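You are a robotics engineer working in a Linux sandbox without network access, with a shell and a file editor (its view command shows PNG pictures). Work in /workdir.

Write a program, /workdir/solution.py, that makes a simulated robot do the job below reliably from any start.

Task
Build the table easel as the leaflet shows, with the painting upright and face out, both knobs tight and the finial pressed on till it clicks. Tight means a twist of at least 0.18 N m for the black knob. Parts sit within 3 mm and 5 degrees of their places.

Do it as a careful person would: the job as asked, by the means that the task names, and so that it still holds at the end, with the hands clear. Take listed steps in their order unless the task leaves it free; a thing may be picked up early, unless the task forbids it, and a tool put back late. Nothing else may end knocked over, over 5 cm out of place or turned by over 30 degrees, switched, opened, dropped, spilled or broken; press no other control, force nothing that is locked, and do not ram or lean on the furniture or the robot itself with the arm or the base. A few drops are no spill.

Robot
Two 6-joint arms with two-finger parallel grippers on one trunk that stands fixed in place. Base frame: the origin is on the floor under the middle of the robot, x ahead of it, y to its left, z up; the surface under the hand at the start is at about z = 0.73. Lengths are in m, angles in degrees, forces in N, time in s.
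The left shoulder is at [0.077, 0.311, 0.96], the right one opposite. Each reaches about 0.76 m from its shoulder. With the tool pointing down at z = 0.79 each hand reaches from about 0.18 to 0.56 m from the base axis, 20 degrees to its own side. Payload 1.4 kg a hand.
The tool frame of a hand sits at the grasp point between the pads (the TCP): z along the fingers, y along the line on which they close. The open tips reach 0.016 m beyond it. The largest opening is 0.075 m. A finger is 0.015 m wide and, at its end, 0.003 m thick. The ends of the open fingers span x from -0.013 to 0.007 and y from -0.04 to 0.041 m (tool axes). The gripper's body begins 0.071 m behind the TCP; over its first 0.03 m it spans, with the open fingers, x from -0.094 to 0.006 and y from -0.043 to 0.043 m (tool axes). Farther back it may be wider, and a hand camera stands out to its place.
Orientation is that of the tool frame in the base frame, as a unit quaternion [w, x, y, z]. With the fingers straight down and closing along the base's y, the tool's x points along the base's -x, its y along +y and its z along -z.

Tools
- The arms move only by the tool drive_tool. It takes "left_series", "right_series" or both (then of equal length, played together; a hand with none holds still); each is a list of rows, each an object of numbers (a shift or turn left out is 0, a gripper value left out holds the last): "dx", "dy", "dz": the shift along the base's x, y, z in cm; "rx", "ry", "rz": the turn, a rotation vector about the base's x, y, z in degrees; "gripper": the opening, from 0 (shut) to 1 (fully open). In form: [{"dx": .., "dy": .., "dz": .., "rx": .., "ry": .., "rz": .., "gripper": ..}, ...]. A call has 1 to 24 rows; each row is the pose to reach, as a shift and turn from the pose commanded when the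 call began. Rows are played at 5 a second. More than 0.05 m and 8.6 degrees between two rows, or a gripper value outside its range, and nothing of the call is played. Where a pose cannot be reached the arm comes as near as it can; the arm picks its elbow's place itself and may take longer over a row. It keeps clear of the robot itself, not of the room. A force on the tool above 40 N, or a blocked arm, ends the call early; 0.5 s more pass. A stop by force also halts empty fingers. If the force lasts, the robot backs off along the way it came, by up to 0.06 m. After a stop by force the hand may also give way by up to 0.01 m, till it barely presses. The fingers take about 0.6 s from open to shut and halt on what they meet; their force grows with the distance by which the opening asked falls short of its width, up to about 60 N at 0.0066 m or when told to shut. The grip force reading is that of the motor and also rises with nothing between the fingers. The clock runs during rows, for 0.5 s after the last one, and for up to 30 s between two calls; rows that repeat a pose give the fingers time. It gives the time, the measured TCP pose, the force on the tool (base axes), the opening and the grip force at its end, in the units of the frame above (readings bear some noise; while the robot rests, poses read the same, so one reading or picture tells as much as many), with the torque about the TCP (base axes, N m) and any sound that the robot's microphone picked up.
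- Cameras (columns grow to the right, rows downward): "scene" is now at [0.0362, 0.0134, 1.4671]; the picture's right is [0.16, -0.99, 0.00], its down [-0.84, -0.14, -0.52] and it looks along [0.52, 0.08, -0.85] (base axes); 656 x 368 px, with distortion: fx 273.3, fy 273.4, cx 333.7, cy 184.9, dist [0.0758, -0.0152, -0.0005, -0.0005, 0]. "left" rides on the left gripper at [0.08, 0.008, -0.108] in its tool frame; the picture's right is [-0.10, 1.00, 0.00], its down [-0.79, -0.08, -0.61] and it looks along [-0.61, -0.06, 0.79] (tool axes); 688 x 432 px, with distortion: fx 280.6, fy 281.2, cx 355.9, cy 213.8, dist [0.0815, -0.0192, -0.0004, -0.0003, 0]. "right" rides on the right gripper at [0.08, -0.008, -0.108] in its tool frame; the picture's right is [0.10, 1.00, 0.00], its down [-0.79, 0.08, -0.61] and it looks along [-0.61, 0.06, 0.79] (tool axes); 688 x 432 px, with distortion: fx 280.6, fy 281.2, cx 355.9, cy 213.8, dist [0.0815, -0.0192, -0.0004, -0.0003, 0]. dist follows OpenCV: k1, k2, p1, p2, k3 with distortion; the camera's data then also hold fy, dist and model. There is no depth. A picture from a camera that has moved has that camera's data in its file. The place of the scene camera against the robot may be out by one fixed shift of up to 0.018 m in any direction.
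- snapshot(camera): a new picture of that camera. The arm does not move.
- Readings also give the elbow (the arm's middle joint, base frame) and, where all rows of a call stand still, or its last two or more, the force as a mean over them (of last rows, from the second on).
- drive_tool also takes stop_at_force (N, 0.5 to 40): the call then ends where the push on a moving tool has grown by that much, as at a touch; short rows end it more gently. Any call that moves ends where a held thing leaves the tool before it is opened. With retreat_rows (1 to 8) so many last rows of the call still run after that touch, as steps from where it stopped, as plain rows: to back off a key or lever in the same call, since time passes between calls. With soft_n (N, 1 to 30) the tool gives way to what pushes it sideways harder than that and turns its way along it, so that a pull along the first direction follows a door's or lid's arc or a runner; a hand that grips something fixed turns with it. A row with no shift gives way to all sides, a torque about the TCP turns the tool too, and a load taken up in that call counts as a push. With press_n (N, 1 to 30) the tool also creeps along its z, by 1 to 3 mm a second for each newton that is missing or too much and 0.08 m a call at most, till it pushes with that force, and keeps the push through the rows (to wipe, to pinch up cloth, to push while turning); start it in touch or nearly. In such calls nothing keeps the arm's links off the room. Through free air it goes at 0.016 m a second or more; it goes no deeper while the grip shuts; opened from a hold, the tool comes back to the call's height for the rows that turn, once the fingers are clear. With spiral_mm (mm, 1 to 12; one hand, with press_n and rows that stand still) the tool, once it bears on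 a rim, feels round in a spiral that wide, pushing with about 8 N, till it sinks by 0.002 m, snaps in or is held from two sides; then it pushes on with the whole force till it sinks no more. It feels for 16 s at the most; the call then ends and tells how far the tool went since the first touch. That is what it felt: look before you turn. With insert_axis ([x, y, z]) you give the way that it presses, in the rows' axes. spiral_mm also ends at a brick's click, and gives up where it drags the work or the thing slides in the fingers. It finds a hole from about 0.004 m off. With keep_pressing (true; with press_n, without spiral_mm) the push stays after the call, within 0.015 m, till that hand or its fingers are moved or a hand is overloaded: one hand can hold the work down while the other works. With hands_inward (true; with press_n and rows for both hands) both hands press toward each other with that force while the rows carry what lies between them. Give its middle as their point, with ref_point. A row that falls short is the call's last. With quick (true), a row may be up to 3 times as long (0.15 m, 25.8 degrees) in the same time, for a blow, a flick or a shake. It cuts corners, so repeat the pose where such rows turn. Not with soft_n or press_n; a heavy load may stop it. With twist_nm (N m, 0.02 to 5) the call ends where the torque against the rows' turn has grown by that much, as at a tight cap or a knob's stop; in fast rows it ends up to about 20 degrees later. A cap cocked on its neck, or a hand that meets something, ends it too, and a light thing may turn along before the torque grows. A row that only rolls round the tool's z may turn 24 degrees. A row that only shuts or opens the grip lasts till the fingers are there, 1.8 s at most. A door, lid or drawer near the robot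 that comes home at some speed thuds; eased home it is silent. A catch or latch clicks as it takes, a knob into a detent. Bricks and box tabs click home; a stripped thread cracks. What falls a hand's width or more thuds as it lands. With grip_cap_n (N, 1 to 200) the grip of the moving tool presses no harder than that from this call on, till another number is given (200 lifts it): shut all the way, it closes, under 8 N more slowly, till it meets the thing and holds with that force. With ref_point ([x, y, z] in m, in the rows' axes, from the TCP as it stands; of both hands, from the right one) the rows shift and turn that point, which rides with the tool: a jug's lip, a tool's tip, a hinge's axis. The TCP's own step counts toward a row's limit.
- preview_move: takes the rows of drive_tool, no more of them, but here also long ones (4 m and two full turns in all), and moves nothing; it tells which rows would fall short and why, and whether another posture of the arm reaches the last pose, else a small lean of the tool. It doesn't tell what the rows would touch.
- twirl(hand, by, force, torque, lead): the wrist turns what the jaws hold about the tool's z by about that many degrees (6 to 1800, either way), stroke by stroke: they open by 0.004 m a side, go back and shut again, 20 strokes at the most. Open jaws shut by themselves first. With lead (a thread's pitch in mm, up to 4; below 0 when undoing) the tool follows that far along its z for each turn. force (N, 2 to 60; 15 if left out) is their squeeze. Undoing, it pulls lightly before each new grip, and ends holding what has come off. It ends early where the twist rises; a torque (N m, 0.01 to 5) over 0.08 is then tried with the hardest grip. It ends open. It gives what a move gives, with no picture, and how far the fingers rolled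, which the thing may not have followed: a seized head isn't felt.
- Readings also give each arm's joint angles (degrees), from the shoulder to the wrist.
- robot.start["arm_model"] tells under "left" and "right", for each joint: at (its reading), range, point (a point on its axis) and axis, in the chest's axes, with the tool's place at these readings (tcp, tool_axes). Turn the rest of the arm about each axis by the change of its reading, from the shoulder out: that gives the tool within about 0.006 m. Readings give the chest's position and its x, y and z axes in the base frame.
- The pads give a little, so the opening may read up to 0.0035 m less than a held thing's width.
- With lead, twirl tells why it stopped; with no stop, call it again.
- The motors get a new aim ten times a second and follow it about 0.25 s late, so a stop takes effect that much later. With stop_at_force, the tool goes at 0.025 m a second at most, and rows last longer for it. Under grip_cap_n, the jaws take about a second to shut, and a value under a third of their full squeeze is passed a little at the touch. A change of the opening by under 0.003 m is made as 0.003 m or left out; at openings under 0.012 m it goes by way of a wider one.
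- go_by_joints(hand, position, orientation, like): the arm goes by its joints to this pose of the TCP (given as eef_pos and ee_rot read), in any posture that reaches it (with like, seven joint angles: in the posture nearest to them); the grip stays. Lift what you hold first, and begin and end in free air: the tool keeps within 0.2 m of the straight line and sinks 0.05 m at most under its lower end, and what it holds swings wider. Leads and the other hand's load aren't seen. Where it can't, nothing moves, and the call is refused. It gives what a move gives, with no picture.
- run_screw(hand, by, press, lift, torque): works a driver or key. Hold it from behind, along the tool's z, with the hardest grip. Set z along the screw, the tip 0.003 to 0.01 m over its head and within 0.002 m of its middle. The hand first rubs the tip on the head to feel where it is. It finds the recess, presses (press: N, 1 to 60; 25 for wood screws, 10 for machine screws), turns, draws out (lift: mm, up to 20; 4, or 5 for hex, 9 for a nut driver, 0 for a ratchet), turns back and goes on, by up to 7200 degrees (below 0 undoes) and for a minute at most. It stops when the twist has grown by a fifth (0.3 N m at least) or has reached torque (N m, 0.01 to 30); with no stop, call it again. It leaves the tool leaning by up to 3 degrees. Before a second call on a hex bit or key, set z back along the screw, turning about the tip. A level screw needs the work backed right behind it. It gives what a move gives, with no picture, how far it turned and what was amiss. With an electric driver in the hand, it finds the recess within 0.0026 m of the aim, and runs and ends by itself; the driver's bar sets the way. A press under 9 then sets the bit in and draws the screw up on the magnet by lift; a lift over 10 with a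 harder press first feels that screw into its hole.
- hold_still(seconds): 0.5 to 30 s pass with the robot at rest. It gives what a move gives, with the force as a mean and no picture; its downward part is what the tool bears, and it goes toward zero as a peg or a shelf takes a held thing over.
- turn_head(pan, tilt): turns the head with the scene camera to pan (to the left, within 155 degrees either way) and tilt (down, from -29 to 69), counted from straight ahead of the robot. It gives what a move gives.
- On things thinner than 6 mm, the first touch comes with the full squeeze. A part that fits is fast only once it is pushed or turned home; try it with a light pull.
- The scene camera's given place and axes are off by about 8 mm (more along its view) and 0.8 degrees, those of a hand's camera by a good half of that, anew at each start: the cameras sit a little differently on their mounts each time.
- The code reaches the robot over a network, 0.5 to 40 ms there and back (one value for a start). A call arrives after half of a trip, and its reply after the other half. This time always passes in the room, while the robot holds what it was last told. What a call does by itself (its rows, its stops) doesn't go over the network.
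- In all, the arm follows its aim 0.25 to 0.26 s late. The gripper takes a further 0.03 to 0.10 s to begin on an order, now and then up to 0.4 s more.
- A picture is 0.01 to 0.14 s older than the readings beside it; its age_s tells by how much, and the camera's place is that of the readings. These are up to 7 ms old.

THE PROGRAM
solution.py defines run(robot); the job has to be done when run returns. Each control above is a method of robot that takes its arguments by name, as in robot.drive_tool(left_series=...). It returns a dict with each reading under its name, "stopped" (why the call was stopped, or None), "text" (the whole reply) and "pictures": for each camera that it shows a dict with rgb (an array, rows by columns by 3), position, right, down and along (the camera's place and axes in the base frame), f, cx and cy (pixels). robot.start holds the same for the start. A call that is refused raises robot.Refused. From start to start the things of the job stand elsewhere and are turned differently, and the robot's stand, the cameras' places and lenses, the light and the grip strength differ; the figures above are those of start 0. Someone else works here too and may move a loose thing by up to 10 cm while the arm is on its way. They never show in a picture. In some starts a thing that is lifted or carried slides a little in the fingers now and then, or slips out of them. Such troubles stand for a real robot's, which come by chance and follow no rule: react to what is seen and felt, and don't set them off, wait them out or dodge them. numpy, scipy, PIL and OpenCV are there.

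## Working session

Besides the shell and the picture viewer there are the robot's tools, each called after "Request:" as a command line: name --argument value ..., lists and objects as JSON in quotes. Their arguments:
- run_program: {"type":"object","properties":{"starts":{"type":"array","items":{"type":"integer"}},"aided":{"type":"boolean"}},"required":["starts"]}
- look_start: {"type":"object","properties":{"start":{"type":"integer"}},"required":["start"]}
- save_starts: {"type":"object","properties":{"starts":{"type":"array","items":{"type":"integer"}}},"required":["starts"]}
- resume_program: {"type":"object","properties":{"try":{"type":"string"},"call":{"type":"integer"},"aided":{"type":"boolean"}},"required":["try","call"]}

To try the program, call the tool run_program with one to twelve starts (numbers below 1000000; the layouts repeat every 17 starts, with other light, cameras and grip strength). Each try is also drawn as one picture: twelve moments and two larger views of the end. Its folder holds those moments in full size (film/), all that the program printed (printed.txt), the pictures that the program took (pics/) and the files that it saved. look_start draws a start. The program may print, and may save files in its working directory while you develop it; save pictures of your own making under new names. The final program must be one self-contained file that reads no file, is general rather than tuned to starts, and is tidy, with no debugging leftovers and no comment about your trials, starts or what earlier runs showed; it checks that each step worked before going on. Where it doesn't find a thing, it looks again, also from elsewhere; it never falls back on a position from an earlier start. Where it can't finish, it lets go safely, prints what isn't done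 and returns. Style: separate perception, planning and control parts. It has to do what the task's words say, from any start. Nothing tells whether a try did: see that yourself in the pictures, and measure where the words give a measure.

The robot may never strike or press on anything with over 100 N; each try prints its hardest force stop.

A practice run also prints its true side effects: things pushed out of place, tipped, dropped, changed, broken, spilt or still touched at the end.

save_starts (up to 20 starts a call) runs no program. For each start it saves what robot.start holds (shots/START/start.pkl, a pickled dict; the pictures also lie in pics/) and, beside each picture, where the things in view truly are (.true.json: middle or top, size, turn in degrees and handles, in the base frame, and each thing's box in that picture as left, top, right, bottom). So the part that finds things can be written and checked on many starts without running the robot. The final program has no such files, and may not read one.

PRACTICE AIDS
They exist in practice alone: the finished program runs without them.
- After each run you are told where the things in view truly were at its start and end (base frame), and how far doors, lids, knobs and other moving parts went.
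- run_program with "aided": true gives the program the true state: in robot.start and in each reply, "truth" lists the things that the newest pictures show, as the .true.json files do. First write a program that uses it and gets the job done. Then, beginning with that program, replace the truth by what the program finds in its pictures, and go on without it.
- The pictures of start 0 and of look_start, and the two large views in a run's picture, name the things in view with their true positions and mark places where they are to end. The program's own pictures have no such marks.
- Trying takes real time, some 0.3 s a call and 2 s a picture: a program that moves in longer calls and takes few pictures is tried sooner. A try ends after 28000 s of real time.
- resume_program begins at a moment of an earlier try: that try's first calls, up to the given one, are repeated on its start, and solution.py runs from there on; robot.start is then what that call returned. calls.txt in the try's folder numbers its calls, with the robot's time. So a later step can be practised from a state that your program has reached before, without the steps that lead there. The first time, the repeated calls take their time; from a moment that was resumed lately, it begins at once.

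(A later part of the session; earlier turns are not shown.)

View /workdir/runs/038_start84/film.png

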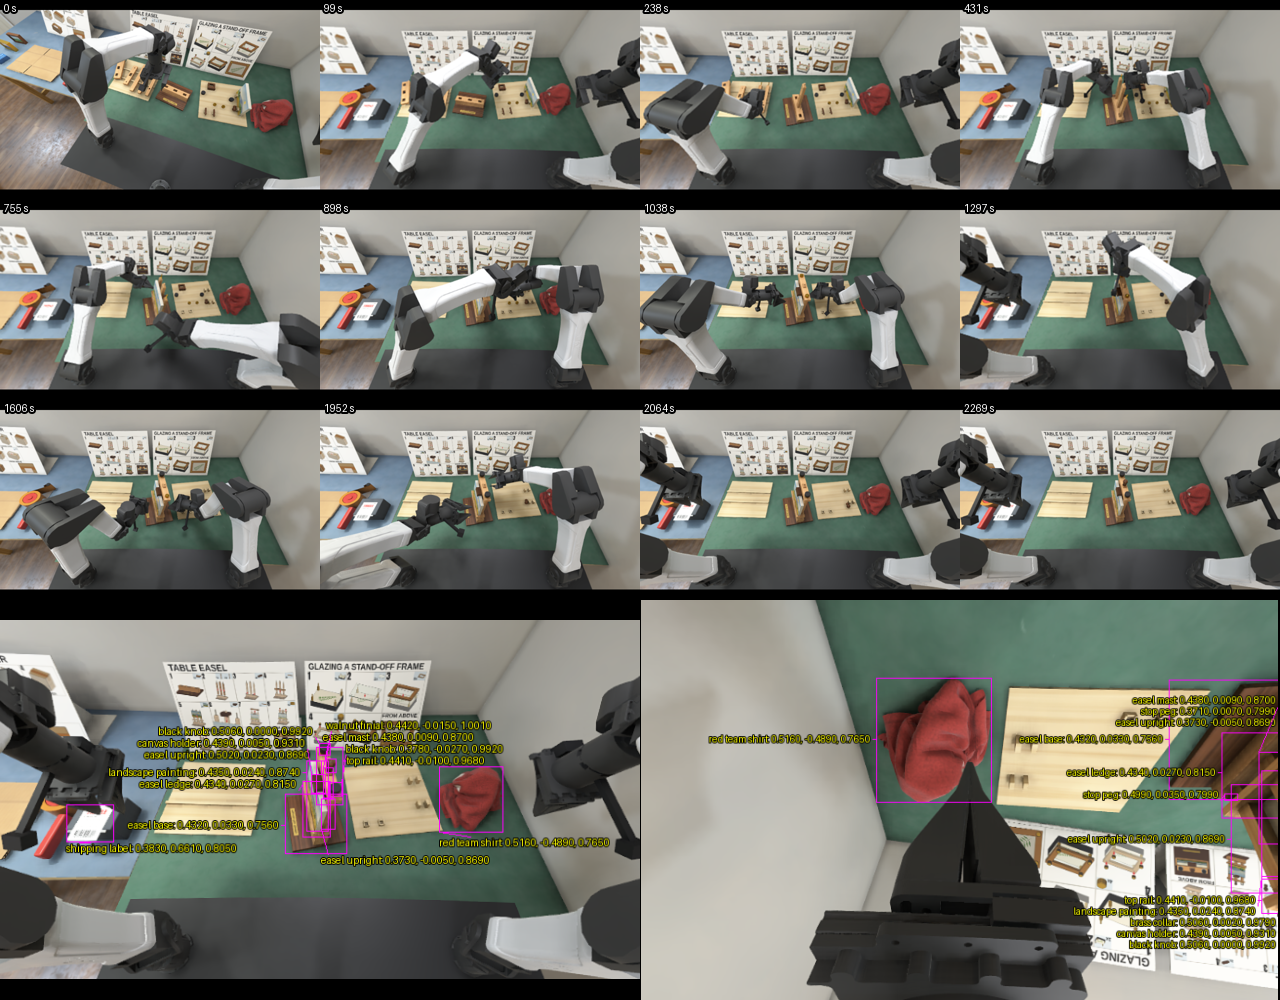

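```bash
cd /workdir; ls; ls runs | tail -8; wc -l dev/src/*.py; cat dev/build.py; cat dev/r5.py
```

```text
__pycache__
dev
pics
runs
shots
solution.py
start0
035_start83
036_start82
037_start82
037_start83
038_start84
038_start85
038_start86
038_start87
   131 dev/src/a_geometry.py
   176 dev/src/b_shapes.py
   193 dev/src/c1_parts.py
   178 dev/src/c2_robot.py
    46 dev/src/c3_steps.py
   252 dev/src/d_edges.py
    47 dev/src/e_colours.py
   268 dev/src/f1_world.py
   348 dev/src/f2_view.py
   382 dev/src/g_finder.py
    92 dev/src/h_space.py
   223 dev/src/i_motion.py
   411 dev/src/j_routes.py
    87 dev/src/j_site.py
   164 dev/src/k_rig.py
   239 dev/src/l1_skills.py
   122 dev/src/l2_scouting.py
   518 dev/src/m_fitting.py
   162 dev/src/n_job.py
  4039 total
"""build.py: lib.py only | build.py exp.py [cp.pkl]: dev solution | build.py final: clean solution"""
import glob,sys,py_compile,os,zlib,base64
os.chdir('/workdir/dev')
src=''.join(open(f).read().rstrip('\n')+'\n\n\n' for f in sorted(glob.glob('src/*.py'))).rstrip('\n')+'\n'
tail='\n\n'+open('devtail.py').read()
open('lib.py','w').write(src+tail);py_compile.compile('lib.py',doraise=True)
a=sys.argv[1:]
if a==['final']:
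    import re
    out=''.join(l for l in src.splitlines(True) if not l.rstrip().endswith('# DEV'))
    out=re.sub(r'\n\n\n(?=    )','\n\n',out);out=re.sub(r'\n{4,}','\n\n\n',out)
elif a:
    cp=[f for f in a if f.endswith('.pkl')]
    out=src+tail+'\nRESUME=%r\n'%(base64.b64encode(zlib.compress(open(cp[0],'rb').read())) if cp else None)+''.join('\n\n'+open(f).read() for f in a if f.endswith('.py'))
if a: open('../solution.py','w').write(out);py_compile.compile('../solution.py',doraise=True)
print(src.count('\n'),'lines')
def run(robot):
    try:
        job=Job(Proxy(robot));job.world.logged=True
        if RESUME:
            job.site=resume(job.rig).get('site');job.scouting.surveyed=True
            job.done={st for st in STEPS if job.world.at(st) and (st.kind.name not in('knob','finial') or job.is_home(st))}
        job.run();checkpoint(job.rig,'end')
        for st in STEPS[1:]:
            t=job.world.at(st)
            if t: note('FINAL',st.name,six(step_between(job.base.pose@EASEL@st.place,t.pose)),job.world.misplacement(st)*1e3)
    except Exception: traceback.print_exc(file=__import__('sys').stdout)
    save_trace()
```

```bash
cd /workdir/dev; cat src/m_fitting.py
```

```text
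# ======================================================================
# Control, part 4: fitting a held part into its place
# ======================================================================

HOVER = 6 * MM
# The pegs slope, and creep backward while the uprights are worked on. So they are set a little forward.
PEG_LEAD = 0.6 * MM


class Fitting:
    """One step of the leaflet, from the moment at which a hand holds the part the right way."""

    tap = 0.0

    def __init__(self, handling, step, thing, hand=None):
        self.handling, self.world, self.rig, self.planner = handling, handling.world, handling.rig, handling.planner
        self.step, self.thing, self.hand = step, thing, hand or thing.holder
        self.watcher = self.world.other(self.hand)
        self.base = self.world.one("base")
        self.hosts = [self.world.at(host) for host in step.hosts]
        self.marks, self.seen, self.open_grasp, self.aside = step.tips, set(), None, np.eye(4)

    @property
    def grasp(self):
        """The tool's pose in the part's axes, also while the fingers are open round it."""
        return inverse(self.thing.local) if self.thing.holder else self.open_grasp

    def part_at(self, height):
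        """Where the part belongs at that height over its place, as its hosts now stand."""
        poses = np.array([host.pose @ inverse(host.place.place) @ self.step.lifted(height) for host in self.hosts])
        if len(poses) == 1:
            return poses[0]
        ends = transform_each(poses, self.step.tips)
        return frame(poses[:, :3, 2].sum(0), ends[1] - ends[0], ends.mean(0)) @ shift(*-self.step.tips.mean(0))

    def tool_at(self, height, spin=0.0):
        return self.aside @ self.part_at(height) @ turn_z(spin) @ self.grasp

    @property
    def out(self):
        return unit(self.part_at(1.0)[:3, 3] - self.part_at(0.0)[:3, 3])

    @property
    def tip_heights(self):
        return (apply(self.thing.pose, self.step.tips) - apply(self.part_at(0), self.step.tips)) @ self.out

    @property
    def height(self):
        return self.tip_heights.max()

    @property
    def offsets(self):
        """How far each mark on the part is beside its way."""
        off = apply(self.thing.pose, self.marks) - apply(self.part_at(self.height), self.marks)
        return off - np.outer(off @ self.out, self.out)

    def report(self, tag):  # DEV
        R = self.world.at(STEPS[0]).pose[:3, :3] @ EASEL[:3, :3]  # DEV
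        note("  %s height %.1f off" % (tag, self.height * 1e3), (self.offsets @ R * 1e3).round(1).tolist(), "rot", (R.T @ self.thing.pose[:3, :3] @ step_between(self.part_at(0), self.thing.pose)[3:] / DEG).round(1), "sd %.2f" % (self.doubt_measure()(self.world.cov) * 1e3), "F", self.rig.reply[self.hand.name + "_wrist_force"], "base", (self.base.pose[:2, 3] * 1e3).round(), round(heading(self.base.pose) / DEG))  # DEV

    def doubt_measure(self):
        """A function that tells from a covariance how well the marks are known against the hosts."""
        slopes = np.concatenate([
            self.world.slope(self.thing, host, frame(self.out, (0.6, 0.7, 0.4), mark))[:3] * [[1], [1], [0.5]]
            for host, mark in zip(itertools.cycle(self.hosts), apply(self.thing.pose, self.marks))])
        return lambda covariance: math.sqrt(np.trace(slopes @ covariance @ slopes.T) / len(self.marks))

    def glance(self):
        """Looks with each camera that can tell something from where it is."""
        nodes, doubt = [self.thing] + self.hosts, self.doubt_measure()
        for hand in (self.hand, self.watcher):
            if doubt(View(self.world, hand.lens, hand.camera).promise(nodes)) < 0.85 * doubt(self.world.cov):
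                self.seen |= self.handling.look(hand, nodes)
        self.report("seen")  # DEV

    def sweep(self):
        """Some poses that the working hand goes through."""
        heights = np.linspace(0, self.step.travel + STAND_OFF, 2 + int(self.step.travel / 0.05))
        return [self.tool_at(0) @ shift(z=-BACK_OFF)] + [self.tool_at(height) for height in heights]

    def inspect(self, enough):
        """Takes the other hand round till its pictures show the part well enough against its hosts."""
        nodes, doubt = [self.thing] + self.hosts, self.doubt_measure()
        for _ in range(3):
            if doubt(self.world.cov) < enough:
                break
            postures = [] if self.grasp is None else self.hand.frames_for(np.array(self.sweep()))
            sweep = [pair for frames in postures if np.all(np.isfinite(frames)) for pair in arm_shapes(frames, self.hand.opening)]
            marks = apply(self.thing.pose, self.marks)
            posture, left = self.planner.best_outlook(self.watcher, nodes, [marks.mean(0), *marks], doubt, self.planner.space(arm=self.hand, more=sweep))
            note("  outlook %.2f -> %.2f" % (doubt(self.world.cov) * 1e3, left * 1e3))  # DEV
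            if left > doubt(self.world.cov) or posture is self.watcher.q:
                break
            with contextlib.suppress(Stopped):
                self.handling.go(self.watcher, posture)
            self.seen |= self.handling.look(self.watcher, nodes)
            self.report("seen")  # DEV

    def push_of(self, force):
        """The force and torque at the tool that push the part along its way."""
        along = -self.hand.pose[:3, :3].T @ self.out * force
        return np.r_[along, np.cross(apply(inverse(self.grasp), self.step.tips).mean(0), along)]

    def move(self, height, speed=0.025, force=0.0, free=False):
        """Leads the part along its way. A slanted wrist gives way to one side under a push, unless it is told the force."""
        astray = not free and np.linalg.norm(self.offsets, axis=1).max() > 1.5 * MM and self.height < self.step.travel
        self.rig.line(self.hand, self.tool_at(height), speed, [self.tool_at(self.height + 0.5 * MM)] * int(astray),
                      push=self.push_of(force), free=free)
        self.report("move to %.1f:" % (height * 1e3))  # DEV

    def review(self, enough=math.inf):
        """Looks again after a touch: the part may sit otherwise in the fingers, and the base may have shifted."""
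        self.handling.shake(self.hand, 0.45, 0.7)
        self.world.loosen(self.base, on_a_level(self.base.pose, 0.3, 0.2))
        self.glance()
        self.inspect(enough)

    def approach(self):
        travel = self.step.travel
        self.handling.make_room(self.hand, self.sweep())
        self.handling.go(self.hand, self.hand.joints_to_reach(self.tool_at(travel + STAND_OFF)))
        if self.step.kind.name == "painting":
            self.handling.examine(self.thing)
        self.move(travel + 2 * HOVER, free=True)
        self.glance()
        self.inspect(0.45 * MM)
        if self.seen.isdisjoint(self.hosts):
            raise Missing(self.base)
        if self.thing not in self.seen:
            raise Missing(self.thing)

    def enter(self, depth):
        """Taps till the part goes in; the later taps feel round in a spiral."""
        travel = self.step.travel
        for count in range(10):
            across = (frame(self.out, (0.6, 0.7, 0.4)) @ turn_z(count * 137 * DEG))[:3, 0]
            self.aside = shift(*across * np.clip(0.3 * (count - 1), 0, 1) * MM)
            self.move(travel + HOVER, free=True)
            if np.linalg.norm(self.offsets, axis=1).max() > 2.5 * MM:
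                self.move(travel + 0.6 * HOVER, free=True)
            for deeper in (0, 5 * MM, 10 * MM):
                self.move(travel - depth - deeper, force=self.tap)
                self.review()
                if self.height < travel - 0.6 * depth:
                    self.aside = np.eye(4)
                    return
                self.inspect(0.6 * MM)
                if self.height > travel - 0.8 * MM or np.abs(self.offsets).max() > 2.5 * MM:
                    break
            self.move(travel + 2 * HOVER, free=True)
        raise Setback(f"the {self.step.name} does not go in")

    def work_in(self, force):
        """Rocks a part that binds about its tips, pushing it on a little; then eases off."""
        start = self.height
        pivot = frame(self.step.out, (0.6, 0.7, 0.4), apply(self.step.lifted(0), self.step.tips).mean(0))
        pivot = inverse(self.step.lifted(0)) @ pivot
        lean = min(2.5 * DEG, 2.5 * MM / np.linalg.norm(self.grasp[:3, 3] - pivot[:3, 3]))
        tools = [self.part_at(start - 3 * MM * t) @ pivot @ turn(lean * math.sin(math.pi * t) * (X * math.cos(a) + Y * math.sin(a)))
                 @ inverse(pivot) @ self.grasp for t, a in zip(np.linspace(0, 1, 20), np.arange(20) * 50 * DEG)]
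        self.rig.follow(self.hand, self.hand.joints_to_reach(np.array(tools)), self.push_of(force), free=False)
        self.report("worked %d" % force)  # DEV
        self.move(self.height)

    def slide_home(self):
        self.move(-2 * MM, 0.05)
        for force in (3, 5, 5, 8, 8, 12, 12, 16, 16, 0):
            self.review(1.0 * MM)
            if self.tip_heights.min() < (1.2 if force < 8 else 1.8) * MM and self.height < 4 * MM:
                return
            before = self.height
            self.work_in(force)
            if before - self.height > 2 * MM and self.height > 3 * MM:
                self.move(-2 * MM, 0.03)
        raise Setback(f"the {self.step.name} does not go home")

    def placed_at(self, height):
        """The pose in which the part would rest at that height."""
        return self.part_at(height) @ inverse(self.step.lifted(0)) @ self.step.place

    def leave_at(self, height, covariance):
        """From now on the part counts as a piece of the easel."""
        self.world.put(self.thing, self.placed_at(height), covariance, self.base, self.base)
        self.thing.place = self.step

    def let_go(self, height=0.0):
        """Opens the hand, and makes sure that the part stays."""
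        self.leave_at(height, spread(1.5, 0.7))
        self.open_grasp = None
        self.handling.open_and_withdraw(self.hand, self.thing.width)
        self.seen = self.handling.look(self.hand, [self.thing]) | self.handling.look(self.watcher, [self.thing])
        self.inspect(1.0 * MM)
        note("  placed", six(step_between(self.base.pose @ EASEL @ self.step.place, self.thing.pose)), self.world.misplacement(self.step) * 1e3)  # DEV
        if self.thing not in self.seen and self.is_gone(max(height, 0.3 * self.step.travel)):
            raise Missing(self.thing)

    def is_gone(self, highest):
        """Looks for a part anywhere from its place up to some height; tells whether that way is in view, and empty."""
        heights = np.r_[np.arange(0, highest + 5 * MM, 6 * MM), (-6 * MM, -12 * MM) * (self.step.kind.name == "peg")]
        doubt = spread_at(self.thing.pose, frame(self.out, (0.6, 0.7, 0.4), self.thing.middle), spread((1, 1, 3), 1.5))
        in_view = False
        for hand in (self.hand, self.watcher):
            view = View(self.world, self.rig.picture(hand.name), hand.camera)
            view.check([thing for thing in self.world.things if thing.root is self.base and thing is not self.thing])
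            merits = view.merits_at(self.thing, [inverse(self.thing.pose) @ self.placed_at(height) for height in heights], doubt)
            note("  on its way", merits.round(2))  # DEV
            if merits.max() > 0.62:
                self.leave_at(heights[merits.argmax()], doubt)
                view.match([self.thing])
                self.seen.add(self.thing)
                return False
            in_view |= merits[0] > 0
        return in_view

    def break_off(self, setback):
        """After a setback, a part that is well in is left there, and one that is not is drawn clear."""
        if not self.thing.holder or np.abs(self.offsets).max() > 8 * MM or self.height > self.step.travel + STAND_OFF:
            return
        easel_lost = isinstance(setback, Missing) and setback.thing is self.base
        if isinstance(setback, Slipped) or self.height < self.step.travel - 5 * MM and not easel_lost:
            self.let_go(max(self.height, 0.0))
            raise Setback(str(setback))
        self.rig.line(self.hand, shift(*self.out * (self.step.travel + STAND_OFF - self.height)) @ self.hand.pose, 0.03, free=False)

    def put_in(self):
        self.approach()
        self.enter(min(7 * MM, self.step.travel))

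    def finish(self):
        self.slide_home()
        self.let_go()

    def run(self, is_in=False):
        self.handling.attempt = self.hand, self.tool_at(0)
        try:
            if not is_in:
                self.put_in()
            self.finish()
        except Setback as setback:
            self.break_off(setback)
            raise


class Pegging(Fitting):
    """A peg has no stop, so it is slid to its depth by eye. If it binds or the hand lacks room, it is left part way in."""

    tap = 0.5

    def __init__(self, *arguments):
        super().__init__(*arguments)
        self.marks = np.r_[self.step.tips, -0.7 * self.step.tips]

    @property
    def deepest(self):
        """How far in the hand can take the peg without touching the easel, for the peg may have pivoted between the pads."""
        heights = PEG_LEAD + np.arange(18) * MM
        easel = Space([(thing.shape, thing.pose) for thing in self.world.things if thing.place])
        balls = place_balls(np.array([self.tool_at(height) for height in heights]), hand_balls(self.thing.width))
        return heights[np.argmax(easel.clearance(balls) > 0.5 * MM)]

    def slide_home(self):
        stalls = 0
        for _ in range(10):
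            before = self.height
            way = np.clip(self.deepest - before, -10 * MM, 4 * MM)
            self.move(before + way, 0.015, force=-np.clip(way / (6 * MM), -1.0, 1.0))
            self.review(0.8 * MM)
            if abs(self.height - self.deepest) < 0.9 * MM:
                return
            stalls = stalls + 1 if (self.height - before) / way < 0.35 else 0
            if stalls >= 2 and self.height < self.step.travel - 12 * MM:
                break
        if self.height > self.step.travel - 12 * MM:
            raise Setback(f"the {self.step.name} binds")
        self.move(self.height + 2 * MM, 0.015)

    def finish(self):
        self.slide_home()
        self.let_go(self.height)


def way_home(world, step):
    """The shift, in its own axes, that would bring a step's part to where it is wanted."""
    return -world.misplacement(step) - Z * PEG_LEAD * (step.kind.name == "peg")


class Nudging(Fitting):
    """Pushes a peg or the painting along to its place with the shut fingertips, bit by bit and by eye."""

    def __init__(self, handling, step, thing):
        way = thing.kind.slide * (thing.kind.slide @ way_home(handling.world, step))
        hand, touch = handling.planner.best_nudge(thing, way)
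        super().__init__(handling, step, thing, hand)
        self.open_grasp, self.toward = touch, unit(way)

    @property
    def rest(self):
        return way_home(self.world, self.step) @ self.toward

    @property
    def advance(self):
        """How far the fingertips are beyond the end of the part as it is believed."""
        return ((inverse(self.thing.pose) @ self.hand.pose - self.grasp) @ FINGERTIP)[:3, 3] @ self.toward

    def tool_beyond(self, advance):
        return self.thing.pose @ shift(*advance * self.toward) @ self.grasp

    def sweep(self):
        return [self.tool_beyond(-RUN_UP) @ shift(z=-BACK_OFF), self.tool_beyond(-RUN_UP), self.tool_beyond(self.rest)]

    def push_along(self):
        extra = -1.2 * MM
        for _ in range(8):
            before, rest = self.advance, self.rest
            self.rig.line(self.hand, self.tool_beyond(rest + extra), 0.01, free=False)
            pushed = max(self.advance - max(before, 0.0), 0.0)
            self.thing.local = self.thing.local @ shift(*pushed * self.toward)
            self.world.loosen(self.thing, spread(0.2 + 1.5 * self.thing.kind.slide, 0.3))
            self.review(0.45 * MM)
            note("  nudged: rest %.1f -> %.1f, advance %.1f -> %.1f, pushed %.1f" % (rest / MM, self.rest / MM, before / MM, self.advance / MM, pushed / MM))  # DEV
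            if self.rest < 0.9 * MM:
                return
            extra = max(self.advance - 0.3 * MM, extra + 0.3 * MM) if rest - self.rest < 0.6 * MM else self.advance - 0.3 * MM
        raise Setback(f"the {self.step.name} does not slide")

    def run(self):
        self.handling.attempt = self.hand, self.tool_beyond(0.0)
        self.handling.make_room(self.hand, self.sweep())
        self.handling.go(self.hand, self.hand.joints_to_reach(self.sweep()[0]), 0.0)
        try:
            for gap in (RUN_UP, 5 * MM):
                self.handling.look(self.hand, [self.thing])
                self.rig.line(self.hand, self.tool_beyond(-gap), 0.03, free=False)
            self.handling.look(self.hand, [self.thing])
            self.push_along()
        finally:
            entry, start, _ = self.sweep()
            self.rig.line(self.hand, entry, via=[start], free=False)


class Pressing(Fitting):
    """The finial is pushed on till it clicks."""

    def __init__(self, *arguments):
        super().__init__(*arguments)
        self.clicks_before = self.rig.clicks

    def put_in(self):
        self.approach()
        self.enter(4 * MM)

    def finish(self):
        for force in (3, 3, 8, 14, 19, 23, 27, 31, 35):
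            height = self.height
            self.move(max(height - 5 * MM, -MM), 0.003, force)
            self.move(min(height, max(self.height, 0.0)))
            self.review()
            if self.rig.clicks > self.clicks_before:
                self.thing.fast = True
                return self.let_go()
        raise Setback("the finial does not click")


# ======================================================================
# Control, part 5: screwing the knobs on
# ======================================================================

THREAD_PITCH = 1.0 * MM
SPIN_STEP = 7.5 * DEG


class Turning(Fitting):
    """Strokes about a stud's axis, along which the tool need not lie."""

    def spins(self):
        """The longest clockwise series of spins that the arm can go through."""
        spins = -np.arange(96) * SPIN_STEP
        postures = self.hand.joints_to_reach(np.array([self.tool_at(self.step.travel / 2, spin) for spin in spins]))
        good = joint_room(postures) > 7 * DEG
        if self.thing.holder:
            above = np.array([self.tool_at(self.step.travel + STAND_OFF, spin) for spin in spins])
            good &= joint_room(self.hand.joints_to_reach(above)) > 1.5 * DEG
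        balls = arm_balls(self.hand.frames_at(postures[good]), hand_balls(self.thing.width + TAKING_SLACK))
        good[good] = self.planner.space(without=self.thing).clearance(balls) > 3 * MM
        runs = [list(run) for is_good, run in itertools.groupby(range(len(spins)), good.item) if is_good]
        if max(map(len, runs), default=0) < 5:
            raise Setback(f"the {self.hand.name} hand has no room to turn the {self.step.name}")
        return spins[max(runs, key=len)[:26]]

    def sweep(self):
        return [self.tool_at(self.step.travel / 2, spin) for spin in self.spins()[::-3]] + super().sweep()

    def stroke(self, start, end, height, per_row=SPIN_STEP, **options):
        tools = [self.tool_at(height, start + t * (end - start)) for t in eased(abs(end - start) / per_row)]
        self.rig.follow(self.hand, self.hand.joints_to_reach(np.array(tools)), free=False, **options)
        note("  stroke %d" % ((end - start) / DEG), six(step_between(self.part_at(height) @ turn_z(end), self.hand.pose @ inverse(self.grasp))), "T %.2f" % self.torque, self.hand.opening)  # DEV

    @property
    def torque(self):
        """How hard the knob holds against the hand, with the arm's own friction."""
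        return np.dot(self.rig.reply[f"{self.hand.name}_torque"], self.out)


class Threading(Turning):
    """Sets a knob on its stud and gives it a first stroke, so that it stays there."""

    def put_in(self):
        spins = self.spins()
        self.world.relabel(self.thing, turn_z(-spins[0]))
        self.approach()
        travel, end = self.step.travel, spins[-1] - spins[0]
        for _ in range(6):
            self.move(travel + HOVER, free=True)
            self.move(travel - 4 * MM, force=0.5)
            self.review(0.5 * MM)
            if np.linalg.norm(self.offsets) < (2.5 * MM if self.height < travel - MM else 1.9 * MM):
                self.stroke(0, end, travel - 3.5 * MM, 6 * DEG, push=self.push_of(1.0))
                self.review(0.5 * MM)
                if abs(self.height - (travel - 2.5 * MM)) < 1.8 * MM and np.abs(self.offsets).max() < 1.5 * MM:
                    return
                self.stroke(end, 0, travel + 3 * MM, twist_nm=0.25)
            self.move(travel + 2 * HOVER, free=True)
        raise Setback(f"the {self.step.name} does not take the thread")

    def finish(self):
        self.let_go(self.height)


class Tightening(Turning):
    """Turns a knob that sits on its stud till it is tight."""

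    TIGHT = 0.26
    # The hand keeps the frame leaning back in its slots, for rocking it walks the pegs out.
    LEAN = 1.2 * MM

    def __init__(self, handling, step, thing):
        hand, grasp, _ = handling.planner.best_finisher(thing)
        super().__init__(handling, step, thing, hand)
        self.open_grasp, self.free_torques, self.turned = grasp, [0.17], 0.0
        self.aside = shift(*(self.base.pose @ EASEL)[:3, 1] * self.LEAN)

    @property
    def spin(self):
        return heading(inverse(self.part_at(0)) @ self.hand.pose @ inverse(self.grasp))

    @property
    def twist(self):
        """By how much the torque is over that of the knob's free turning."""
        return self.torque - np.median(self.free_torques)

    def turn_on(self, start, end, per_row):
        """Turns the gripped knob; tells whether it met with resistance."""
        try:
            self.stroke(start, end, self.height - 0.5 * MM, per_row, opening=0.0, twist_nm=0.22)
            resisted = self.twist > self.TIGHT / 2
        except Stopped as stop:
            note("  ", stop, "T %.2f" % self.torque)  # DEV
            resisted = True
        if abs(self.hand.opening - self.thing.width) > 4 * MM:
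            raise Setback(f"the fingers slid off the {self.step.name}")
        angle = (start - end) / 2 - wrap(self.spin - (start + end) / 2)
        self.turned += max(angle, 10 * DEG)
        self.free_torques += [] if resisted else [self.torque]
        self.thing.local = self.thing.local @ shift(z=-THREAD_PITCH * angle / (2 * math.pi))
        self.world.loosen(self.thing, spread((0.1, 0.1, 0.07), 0.1))
        return resisted

    def is_tight(self):
        """Turns on a little, slowly: the knob must hold against that."""
        start = self.spin
        for angle in (2.5, 4.5, 6.5, 9):
            self.stroke(self.spin, start - angle * DEG, self.height, 1.5 * DEG)
            if self.twist > self.TIGHT:
                return True
        return False

    def screw_down(self, spins):
        """A tight knob takes the whole easel along, so near the seat the strokes are made slowly and in short pieces."""
        for count in itertools.count():
            self.stroke(spins.mean() + wrap(self.spin - spins.mean()), spins[0], self.height, opening=self.thing.width + TAKING_SLACK)
            if count % 3 == 0:
                self.review()
            piece, per_row = (65 * DEG, SPIN_STEP) if self.height > 2.8 * MM else (24 * DEG, 3.5 * DEG)
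            for start, end in itertools.pairwise(np.linspace(spins[0], spins[-1], 1 + math.ceil(np.ptp(spins) / piece))):
                if self.turn_on(start, end, per_row) and self.is_tight():
                    return
            if self.turned > 9 * 2 * math.pi:
                raise Setback(f"the {self.step.name} does not come tight")

    def leave(self):
        """Lets go and looks: the easel may have turned about the stud."""
        self.handling.open_and_withdraw(self.hand, self.thing.width + 5 * MM)
        self.world.loosen(self.base, spread_at(self.base.pose, pose(None, self.thing.middle), spread((2, 2, 0), (0, 0, 3))))
        self.world.loosen(self.thing, spread((0.1, 0.1, 1.2), 0.1))
        self.handling.look(self.hand, [self.thing])
        self.review(0.4 * MM)

    def run(self):
        self.handling.attempt = self.hand, self.tool_at(0)
        spins = self.spins()
        entries = np.array([self.tool_at(self.height, spin) @ shift(z=-BACK_OFF) for spin in spins])
        entry = np.argmax(joint_room(self.hand.rough_joints(entries)))
        note("spins", spins[[0, -1]] / DEG, self.hand.name, "tilt", angle_between(self.grasp[:3, 2], -Z) / DEG, self.grasp[:3, 3] * 1e3)  # DEV
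        self.handling.park(self.watcher)
        self.handling.go(self.hand, self.hand.joints_to_reach(entries[entry]), self.thing.width + TAKING_SLACK)
        self.glance()
        try:
            self.rig.line(self.hand, self.tool_at(self.height, spins[entry]))
            self.screw_down(spins)
        finally:
            self.leave()
        over_collar = min(np.linalg.norm(self.thing.pose[:3, 3] - collar.middle) for collar in self.world.all("collar") if collar.known) - 4.5 * MM
        if min(self.height, over_collar) > 2.5 * MM:
            raise Setback(f"the {self.step.name} binds above its seat")
        self.thing.fast = True


FITTINGS = {"peg": Pegging, "knob": Threading, "finial": Pressing}
```

```bash
cd /workdir/dev; cat src/n_job.py; cat src/k_rig.py
```

```text
# ======================================================================
# Control, part 6: the whole job
# ======================================================================

class Job:
    TRIES = 12
    # How far (mm) a part may seem to be off along its axes. Across a hole or a bar it has no room to be off at all.
    LIMITS = {"peg": (6, 6, 1.7), "painting": (1.6, 4.5, 2.5)}

    def __init__(self, robot):
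        self.world = World()
        self.rig, self.planner = Rig(robot, self.world), SitePlanner(self.world)
        self.handling = Handling(self.world, self.rig, self.planner)
        self.scouting = Scouting(self.handling)
        self.base, self.site, self.done = self.world.one("base"), None, set()

    def is_home(self, step):
        if step.kind.name in ("knob", "finial"):
            return self.world.at(step).fast
        return np.all(np.abs(self.world.misplacement(step)) / MM < self.LIMITS.get(step.kind.name, (6, 6, 2.3)))

    def stand_base(self, step):
        """Sets the base where the arms reach all of the easel."""
        if self.site is None:
            self.site = self.planner.site()
        off = step_between(self.site, self.base.pose)
        if self.base.holder or np.linalg.norm(off[:3]) > 8 * MM or np.linalg.norm(off[3:]) > 4 * DEG:
            self.handling.put_down(self.base, self.handling.bring(self.base, resting(self.site, step.kind)))
        self.base.place = step

    def choose(self, spare, goal):
        for thing in spare:
            self.handling.examine(thing)
        return self.planner.easiest(spare, goal)[0] if len(spare) > 1 else spare[0]

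    def look_at(self, step):
        """Looks anew at a part that sits in the easel; tells whether it is seen there."""
        thing, seen = self.world.at(step), set()
        self.world.loosen(thing, thing.surprises)
        for hand in self.world.hands.values():
            fitting = Fitting(self.handling, step, thing, hand)
            with contextlib.suppress(Setback):
                fitting.inspect(0.45 * MM if step.kind.name == "peg" else 0.8 * MM)
            seen |= fitting.seen
        if thing not in seen:
            fitting.is_gone(step.travel)
        note("LOOK AT", step.name, thing in seen, thing in fitting.seen, self.world.misplacement(step) / MM)  # DEV
        return thing in seen | fitting.seen

    def mend(self, step, fitting):
        """Pushes a part along if it has only slid, and else takes it anew."""
        thing, way = self.world.at(step), way_home(self.world, step)
        if self.is_home(step):
            return
        if abs(way @ step.kind.slide) > 0.6 * np.linalg.norm(way) and len(self.planner.failures) < 2:
            with contextlib.suppress(OutOfReach):
                return Nudging(self.handling, step, thing).run()
        if step.kind.name == "painting" and self.world.one("holder").place:
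            raise OutOfReach(thing)
        hand, tool, width = self.planner.best_finisher(thing)
        self.handling.seize(hand, thing, tool, width)
        fitting(self.handling, step, thing).run(is_in=True)

    def fit(self, step):
        """Fits a step's part, or sets right one that is in but not at its place."""
        thing, fitting = self.world.at(step), FITTINGS.get(step.kind.name, Fitting)
        if not thing:
            spare = [thing for thing in self.world.all(step.kind.name) if not thing.place]
            goal = goal_of(step, self.base.pose @ EASEL)
            thing = next((thing for thing in spare if thing.holder), None) or self.choose(spare, goal)
            self.world.relabel(thing, inverse(self.handling.bring(thing, goal)) @ goal.pose)
            checkpoint(self.rig, "holding " + step.name, site=self.site)  # DEV
            fitting(self.handling, step, thing).run()
        if fitting is not Threading and not self.is_home(step):
            self.look_at(step)
            self.mend(step, fitting)
        if fitting is Threading and not thing.fast:
            checkpoint(self.rig, "threaded", site=self.site)  # DEV
            Tightening(self.handling, step, thing).run()
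        if not self.is_home(step):
            if np.linalg.norm(self.world.misplacement(step) * (1, 1, 0) * (1 - step.kind.slide)) > 15 * MM:
                self.world.put(thing, thing.pose, spread(1, 1), None, thing)
                thing.place = None
            raise Setback(f"the {step.name} is not at its place")

    def recover(self, setback):
        """Notes what has failed, and forgets a thing that is not where it was believed to be."""
        if self.handling.attempt and not isinstance(setback, (Slipped, TurnedRound)):
            self.planner.failures.append(self.handling.attempt)
        self.handling.attempt = None
        thing = setback.thing if isinstance(setback, Missing) else None
        hand = thing and thing.holder
        if hand and not isinstance(setback, Slipped) and thing.kind.fills(hand.opening, thing.width):
            self.handling.shake(hand, 3, 5)
        elif thing is self.base or thing and not (thing.place and (thing.place in self.done or self.look_at(thing.place))):
            if hand:
                self.world.forget(thing)
                self.handling.open_and_withdraw(hand, thing.width)
            self.scouting.park_hands()
            self.world.forget(thing)
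            thing.place = thing.place if thing is self.base else None

    def work_at(self, step):
        """Does a step, if need be in several tries."""
        setback, self.planner.failures = None, []
        for _ in range(self.TRIES):
            note("STEP", step.name)  # DEV
            try:
                if setback:
                    self.recover(setback)
                self.scouting.catch_up(step.kind)
                (self.fit if step.hosts else self.stand_base)(step)
                self.done.add(step)
                checkpoint(self.rig, step.name, site=self.site)  # DEV
                return
            except Setback as trouble:
                setback = trouble
                print(f"{step.name}: {setback}")
                note("SETBACK", setback)  # DEV
        if not (self.world.at(step) and self.base.known):
            raise setback

    def look_back(self, step):
        """Looks again at a part that only friction keeps at its place, and sets it right if it has crept."""
        self.look_at(step)
        if not self.is_home(step):
            self.work_at(step)
            if np.linalg.norm(self.world.misplacement(step)) > 3 * MM:
                self.done.discard(step)

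    def build(self):
        for step in STEPS:
            if step in self.done or STEPS.index(step) >= UPTO: continue  # DEV
            self.work_at(step)
            if step.name in ("right peg", "right collar", "left knob", "right knob", "finial"):
                for earlier in STEPS:
                    if earlier.kind.name == "peg" or earlier.kind.name == "painting" and step is STEPS[-1]:
                        self.look_back(earlier)

    def let_go(self):
        """Puts down whatever a hand still holds, and takes both hands clear."""
        for thing in self.world.things:
            if thing.holder:
                space = self.planner.space(without=thing)
                route = self.planner.by_table(thing.kind, self.planner.takers(thing, space), {}, space) or self.planner.anyhow(thing, space)
                with contextlib.suppress(Missing):
                    self.handling.put_down(thing, route.pose)
        self.scouting.park_hands()

    def run(self):
        for stage in (self.build, self.let_go):
            try:
                stage()
            except Exception as trouble:
                traceback.print_exc(file=__import__("sys").stdout) if not isinstance(trouble, Setback) else None  # DEV
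                print(f"Giving up: {trouble}")
        undone = [step.name for step in STEPS if step not in self.done]
        print("Not done: " + ", ".join(undone) if undone else "The easel is built.")


def run(robot):
    Job(robot).run()
# ======================================================================
# Control, part 1: moving the soft arms, and keeping the belief up to date
# ======================================================================

FRICTION = np.array([0.3, 0.3, 0.45, 0.75, 0.75, 0.78]) * DEG
FRICTION_PER_NM = np.array([0, 0.125, 0.11, 0.3, 0.8, 0]) * DEG
DROOP = np.array([-0.05, 0.2, -0.3, 0.1, 0, -0.1]) * DEG
ROWS_PER_CALL = 24
ROW_SHIFT, ROW_TURN = 0.047, 8.2 * DEG


def eased(rows):
    """Fractions of a way that takes that many rows at full speed, with a soft start and stop."""
    k = np.arange(max(2, math.ceil(rows + 2.1)))
    speed = np.minimum(np.minimum(k + 0.6, k[::-1] + 0.4), 2.5)
    return np.cumsum(speed) / speed.sum()


def rows_between(tools, shift_per_row, turn_per_row):
    """How many rows each step along a series of poses takes."""
    steps = inverse(tools[:-1]) @ tools[1:]
    return np.maximum(np.linalg.norm(steps[:, :3, 3], axis=1) / shift_per_row,
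                      Rotation.from_matrix(steps[:, :3, :3]).magnitude() / turn_per_row)


def directions(start, postures):
    """For each posture of a series, which way (-1 to 1) each joint is going."""
    way, ways = np.zeros(6), []
    for step in np.diff(np.r_[[start], postures], axis=0):
        way = np.clip(way + step / (0.15 * DEG), -1, 1)
        ways.append(way)
    return np.array(ways)


class Rig:
    """Sends the robot's calls. Each command leads its joint by the friction, which is learnt on the way."""

    def __init__(self, robot, world):
        self.robot, self.world = robot, world
        self.trim = {hand: np.zeros((2, 6)) for hand in world.hands.values()}
        self.clicks = 0
        self.take_in(robot.start)
        for name, hand in world.hands.items():
            hand.lens = Lens(robot.start["pictures"][name])
        self.aim = {hand: hand.q for hand in world.hands.values()}
        self.adrift = set()

    def take_in(self, reply):
        for name, hand in self.world.hands.items():
            q = joints_for(name, from_quaternion(reply[f"{name}_ee_rot"], reply[f"{name}_eef_pos"]))
            moved = np.zeros(6) if hand.q is None else q - hand.q
            self.world.arm_moved(hand, q, np.clip(hand.came_from + moved / (0.12 * DEG), -1, 1))
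            hand.opening = reply[f"{name}_grip_width"]
        self.reply = reply
        self.clicks += bool(re.search("heard.*(snap|click)", reply["text"]))

    def lead(self, hand, postures, ways):
        torques = gravity_torques(hand.name, postures, hand.load)
        sag = (torques - gravity_torques(hand.name, postures)) / STIFFNESS
        up, down = self.trim[hand]
        return ways * (FRICTION + FRICTION_PER_NM * np.abs(torques) + (up - down) / 2) + DROOP + (up + down) / 2 - sag

    def send(self, hand, aims, opening=None, **options):
        """Plays a series of joint commands, in as many rows and calls as it takes."""
        aims = np.r_[[self.aim[hand]], np.clip(aims, JOINT_LOW + 0.1 * DEG, JOINT_HIGH - 0.1 * DEG)]
        counts = rows_between(tool_at(hand.name, aims), ROW_SHIFT, ROW_TURN).astype(int) + 1
        aims = np.concatenate([np.linspace(a, b, n + 1)[1:] for a, b, n in zip(aims, aims[1:], counts)])
        for part in np.array_split(aims, math.ceil(len(aims) / ROWS_PER_CALL)):
            start, tools = tool_at(hand.name, self.aim[hand]), tool_at(hand.name, part)
            turns = Rotation.from_matrix(tools[:, :3, :3] @ start[:3, :3].T).as_rotvec(degrees=True)
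            rows = [dict(zip(("dx", "dy", "dz", "rx", "ry", "rz"), row))
                    for row in np.c_[(tools[:, :3, 3] - start[:3, 3]) * 100, turns].tolist()]
            if opening is not None:
                rows[0]["gripper"] = float(np.clip(opening / FULL_OPENING, 0, 1))
            self.aim[hand] = part[-1]
            self.play(hand, rows, **options)

    def play(self, hand, rows, **options):
        try:
            self.take_in(self.robot.drive_tool(**{f"{hand.name}_series": rows}, **options))
            stop, short = self.reply["stopped"], re.search("out of reach.*", self.reply["text"])
        except self.robot.Refused as refusal:
            stop, short = str(refusal), None
        if stop or short:
            note("  STOP", hand.name, stop, short and short[0][40:], hand.q / DEG, self.aim[hand] / DEG)  # DEV
        for arm in self.aim:
            if stop or (short and arm is hand):
                self.resync(arm)
        held = self.world.held_by(hand)
        if held and "left the tool" in (stop or ""):
            raise Slipped(held)
        if stop or (short and len(rows) > 1):
            raise Stopped(f"the {hand.name} arm was stopped: {stop or short[0]}")

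    def follow(self, hand, postures, push=None, free=True, **options):
        """Goes through the postures; `push` is a force and a torque (tool axes) to bear on something meanwhile."""
        if not np.all(np.isfinite(postures)):
            raise Setback(f"the {hand.name} arm cannot reach that far")
        if hand in self.adrift:
            self.resync(hand)
        play, start = hand.local[3], hand.q
        ways = directions(start + hand.came_from * play, postures)
        came_from = np.where(np.abs(ways) > 0.9, ways, hand.came_from)
        postures = postures - came_from * play
        postures, ways = np.r_[[start], postures, postures[-1:]], np.r_[0.7 * ways[1:2], ways, ways[-1:]]
        aims = postures + self.lead(hand, postures, ways)
        if push is not None:
            aims += np.outer(np.minimum(np.arange(len(aims)) / 3, 1), jacobian(hand.name, postures[-1]).T @ push / STIFFNESS)
        try:
            self.send(hand, aims, **options)
            if free and rows_between(tool_at(hand.name, np.array([postures[-1], hand.q])), 14 * MM, 3.5 * DEG)[0] > 1:
                self.resync(hand)
                raise Stopped(f"the {hand.name} arm did not get where it was sent")
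        except Stopped:
            TRACE.append(("move", hand.name, start, postures, aims, hand.q, free, self.reply))  # DEV
            if free:
                passed = np.linalg.norm((postures - hand.q) * JOINT_REACH, axis=1).argmin()
                self.follow(hand, postures[passed::-1][:5], free=False)
            raise
        moved = (np.abs(hand.q - start) > 0.25 * DEG) & (np.abs(ways[-1]) > 0.9)
        hand.came_from = np.where(moved, ways[-1], hand.came_from)
        miss = postures[-1] - hand.q
        TRACE.append(("move", hand.name, start, postures, aims, hand.q, free, self.reply))  # DEV
        if free:
            lesson = 0.35 * np.clip(miss, -0.7 * DEG, 0.7 * DEG) * np.array([ways[-1] > 0.9, ways[-1] < -0.9])
            self.trim[hand] = np.clip(self.trim[hand] + lesson, -0.8 * DEG, 0.8 * DEG)

    def travel(self, hand, path):
        """Goes straight from posture to posture."""
        postures = []
        for a, b in zip(np.r_[[hand.q], path], path):
            fine = np.linspace(a, b, 21)
            rows = np.r_[0, np.cumsum(np.maximum(rows_between(tool_at(hand.name, fine), 0.04, 7 * DEG), np.abs(b - a).max() / (180 * DEG)))]
            postures += [a + t * (b - a) for t in np.interp(eased(rows[-1]) * rows[-1], rows, np.linspace(0, 1, 21))]
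        self.follow(hand, np.array(postures))

    def line(self, hand, goal, speed=0.05, via=(), **options):
        """Takes the tool straight to a pose, maybe by way of others."""
        corners, tools = [hand.pose, *via, goal], []
        for a, b, rows in zip(corners, corners[1:], rows_between(np.array(corners), speed / 5, 4 * DEG)):
            tools += [blend(a, b, t) for t in eased(rows)]
        self.follow(hand, hand.joints_to_reach(np.array(tools)), **options)

    def resync(self, hand):
        """Makes the present pose the commanded one, which is not known after a call that ended early."""
        T = tool_at(hand.name, hand.q)
        x, y, z, w = Rotation.from_matrix(T[:3, :3]).as_quat()
        self.aim[hand] = hand.q
        try:
            self.take_in(self.robot.go_by_joints(hand=hand.name, position=T[:3, 3].tolist(), orientation=[w, x, y, z],
                                                 like=list(self.reply[f"{hand.name}_joint angles"])))
            self.adrift.discard(hand)
        except self.robot.Refused as refusal:
            note("  NO RESYNC", refusal)  # DEV
            self.adrift.add(hand)

    def grip(self, hand, opening):
        self.send(hand, [self.aim[hand]], opening)

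    def picture(self, name):
        return Picture(self.robot.snapshot(camera=name)["pictures"][name])

    def turn_head(self, pan, tilt):
        self.take_in(self.robot.turn_head(pan=pan, tilt=tilt))
```

```bash
cd /workdir/runs; ls 038_start84 | head -20; grep -n "nudged\|does not slide" 038_start84/log.txt | cut -c1-110 | head -70
```

```text
calls.txt
cp0037.pkl
cp0055.pkl
cp0071.pkl
cp0087.pkl
cp0104.pkl
cp0126.pkl
cp0141.pkl
cp0183.pkl
cp0196.pkl
cp0218.pkl
cp0231.pkl
cp0264.pkl
cp0323.pkl
cp0340.pkl
cp0353.pkl
cp0390.pkl
cp0421.pkl
cp0439.pkl
cp0454.pkl
442: 754.6   nudged: rest 1.7 -> 0.5, advance -2.7 -> -0.0, pushed 1.2
601:1018.8   nudged: rest 2.8 -> 2.8, advance -5.6 -> -0.2, pushed 0.0
605:1020.9   nudged: rest 2.8 -> 2.5, advance -0.2 -> 0.1, pushed 0.3
609:1023.0   nudged: rest 2.5 -> 2.5, advance 0.1 -> 1.3, pushed 1.0
613:1025.1   nudged: rest 2.5 -> 2.7, advance 1.3 -> 1.3, pushed 0.0
617:1027.2   nudged: rest 2.7 -> 2.7, advance 1.3 -> 1.4, pushed 0.2
621:1029.4   nudged: rest 2.7 -> 2.6, advance 1.4 -> 1.4, pushed 0.2
625:1031.9   nudged: rest 2.6 -> 2.5, advance 1.4 -> 1.6, pushed 0.5
629:1034.2   nudged: rest 2.5 -> 2.4, advance 1.6 -> 1.5, pushed 0.2
630:1038.0 SETBACK the left peg does not slide
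645:1064.8   nudged: rest 3.9 -> 2.0, advance -5.5 -> -0.0, pushed 1.9
651:1070.5   nudged: rest 2.0 -> 1.9, advance -0.0 -> -0.0, pushed 0.0
655:1072.7   nudged: rest 1.9 -> 1.9, advance -0.0 -> 0.3, pushed 0.1
659:1074.8   nudged: rest 1.9 -> 1.9, advance 0.3 -> 0.1, pushed 0.0
663:1076.9   nudged: rest 1.9 -> 1.8, advance 0.1 -> 0.4, pushed 0.3
667:1078.9   nudged: rest 1.8 -> 1.8, advance 0.4 -> 0.3, pushed 0.0
674:1087.6   nudged: rest 1.8 -> 1.8, advance 0.3 -> 0.3, pushed 0.1
680:1095.5   nudged: rest 1.8 -> 1.9, advance 0.3 -> 0.6, pushed 0.2
681:1099.0 SETBACK the left peg does not slide
858:1513.6   nudged: rest 7.5 -> 6.3, advance -4.7 -> 3.1, pushed 4.5
862:1516.1   nudged: rest 6.3 -> 5.9, advance 3.1 -> 4.8, pushed 2.4
866:1518.6   nudged: rest 5.9 -> 6.0, advance 4.8 -> 4.9, pushed 0.3
870:1521.1   nudged: rest 6.0 -> 5.0, advance 4.9 -> 4.6, pushed 0.9
874:1523.6   nudged: rest 5.0 -> 5.1, advance 4.6 -> 4.8, pushed 0.2
878:1526.1   nudged: rest 5.1 -> 5.0, advance 4.8 -> 4.9, pushed 0.2
882:1528.6   nudged: rest 5.0 -> 4.2, advance 4.9 -> 5.4, pushed 1.1
886:1531.1   nudged: rest 4.2 -> 4.2, advance 5.4 -> 5.7, pushed 0.3
887:1534.6 SETBACK the left peg does not slide
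901:1548.5   nudged: rest 4.2 -> 3.8, advance -4.6 -> 0.7, pushed 1.0
905:1551.1   nudged: rest 3.8 -> 3.2, advance 0.7 -> 0.9, pushed 0.7
909:1553.7   nudged: rest 3.2 -> 2.2, advance 0.9 -> 1.1, pushed 1.3
919:1566.1   nudged: rest 2.2 -> 2.5, advance 1.1 -> 0.5, pushed 0.0
925:1573.8   nudged: rest 2.5 -> 1.3, advance 0.5 -> 0.7, pushed 1.2
932:1582.9   nudged: rest 1.3 -> 1.5, advance 0.7 -> 1.9, pushed 0.6
936:1585.3   nudged: rest 1.5 -> 1.5, advance 1.9 -> 1.9, pushed 0.0
940:1587.4   nudged: rest 1.5 -> 1.5, advance 1.9 -> 1.6, pushed 0.0
941:1591.0 SETBACK the left peg does not slide
1110:1984.0   nudged: rest 3.9 -> 3.4, advance -4.5 -> 0.7, pushed 0.9
1115:1986.2   nudged: rest 3.4 -> 2.1, advance 0.7 -> 0.8, pushed 1.8
1120:1988.9   nudged: rest 2.1 -> 2.0, advance 0.8 -> 0.9, pushed 0.1
1125:1991.3   nudged: rest 2.0 -> 2.1, advance 0.9 -> 1.1, pushed 0.3
1130:1993.7   nudged: rest 2.1 -> 1.9, advance 1.1 -> 1.1, pushed 0.1
1135:1996.2   nudged: rest 1.9 -> 1.2, advance 1.1 -> 1.0, pushed 0.8
1140:1998.4   nudged: rest 1.2 -> 1.4, advance 1.0 -> 1.1, pushed 0.0
1145:2000.7   nudged: rest 1.4 -> 0.3, advance 1.1 -> 0.6, pushed 0.5
1270:2226.3   nudged: rest 2.2 -> 1.7, advance -5.4 -> 0.0, pushed 0.5
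1277:2233.5   nudged: rest 1.7 -> -0.2, advance 0.0 -> 0.2, pushed 1.2
```

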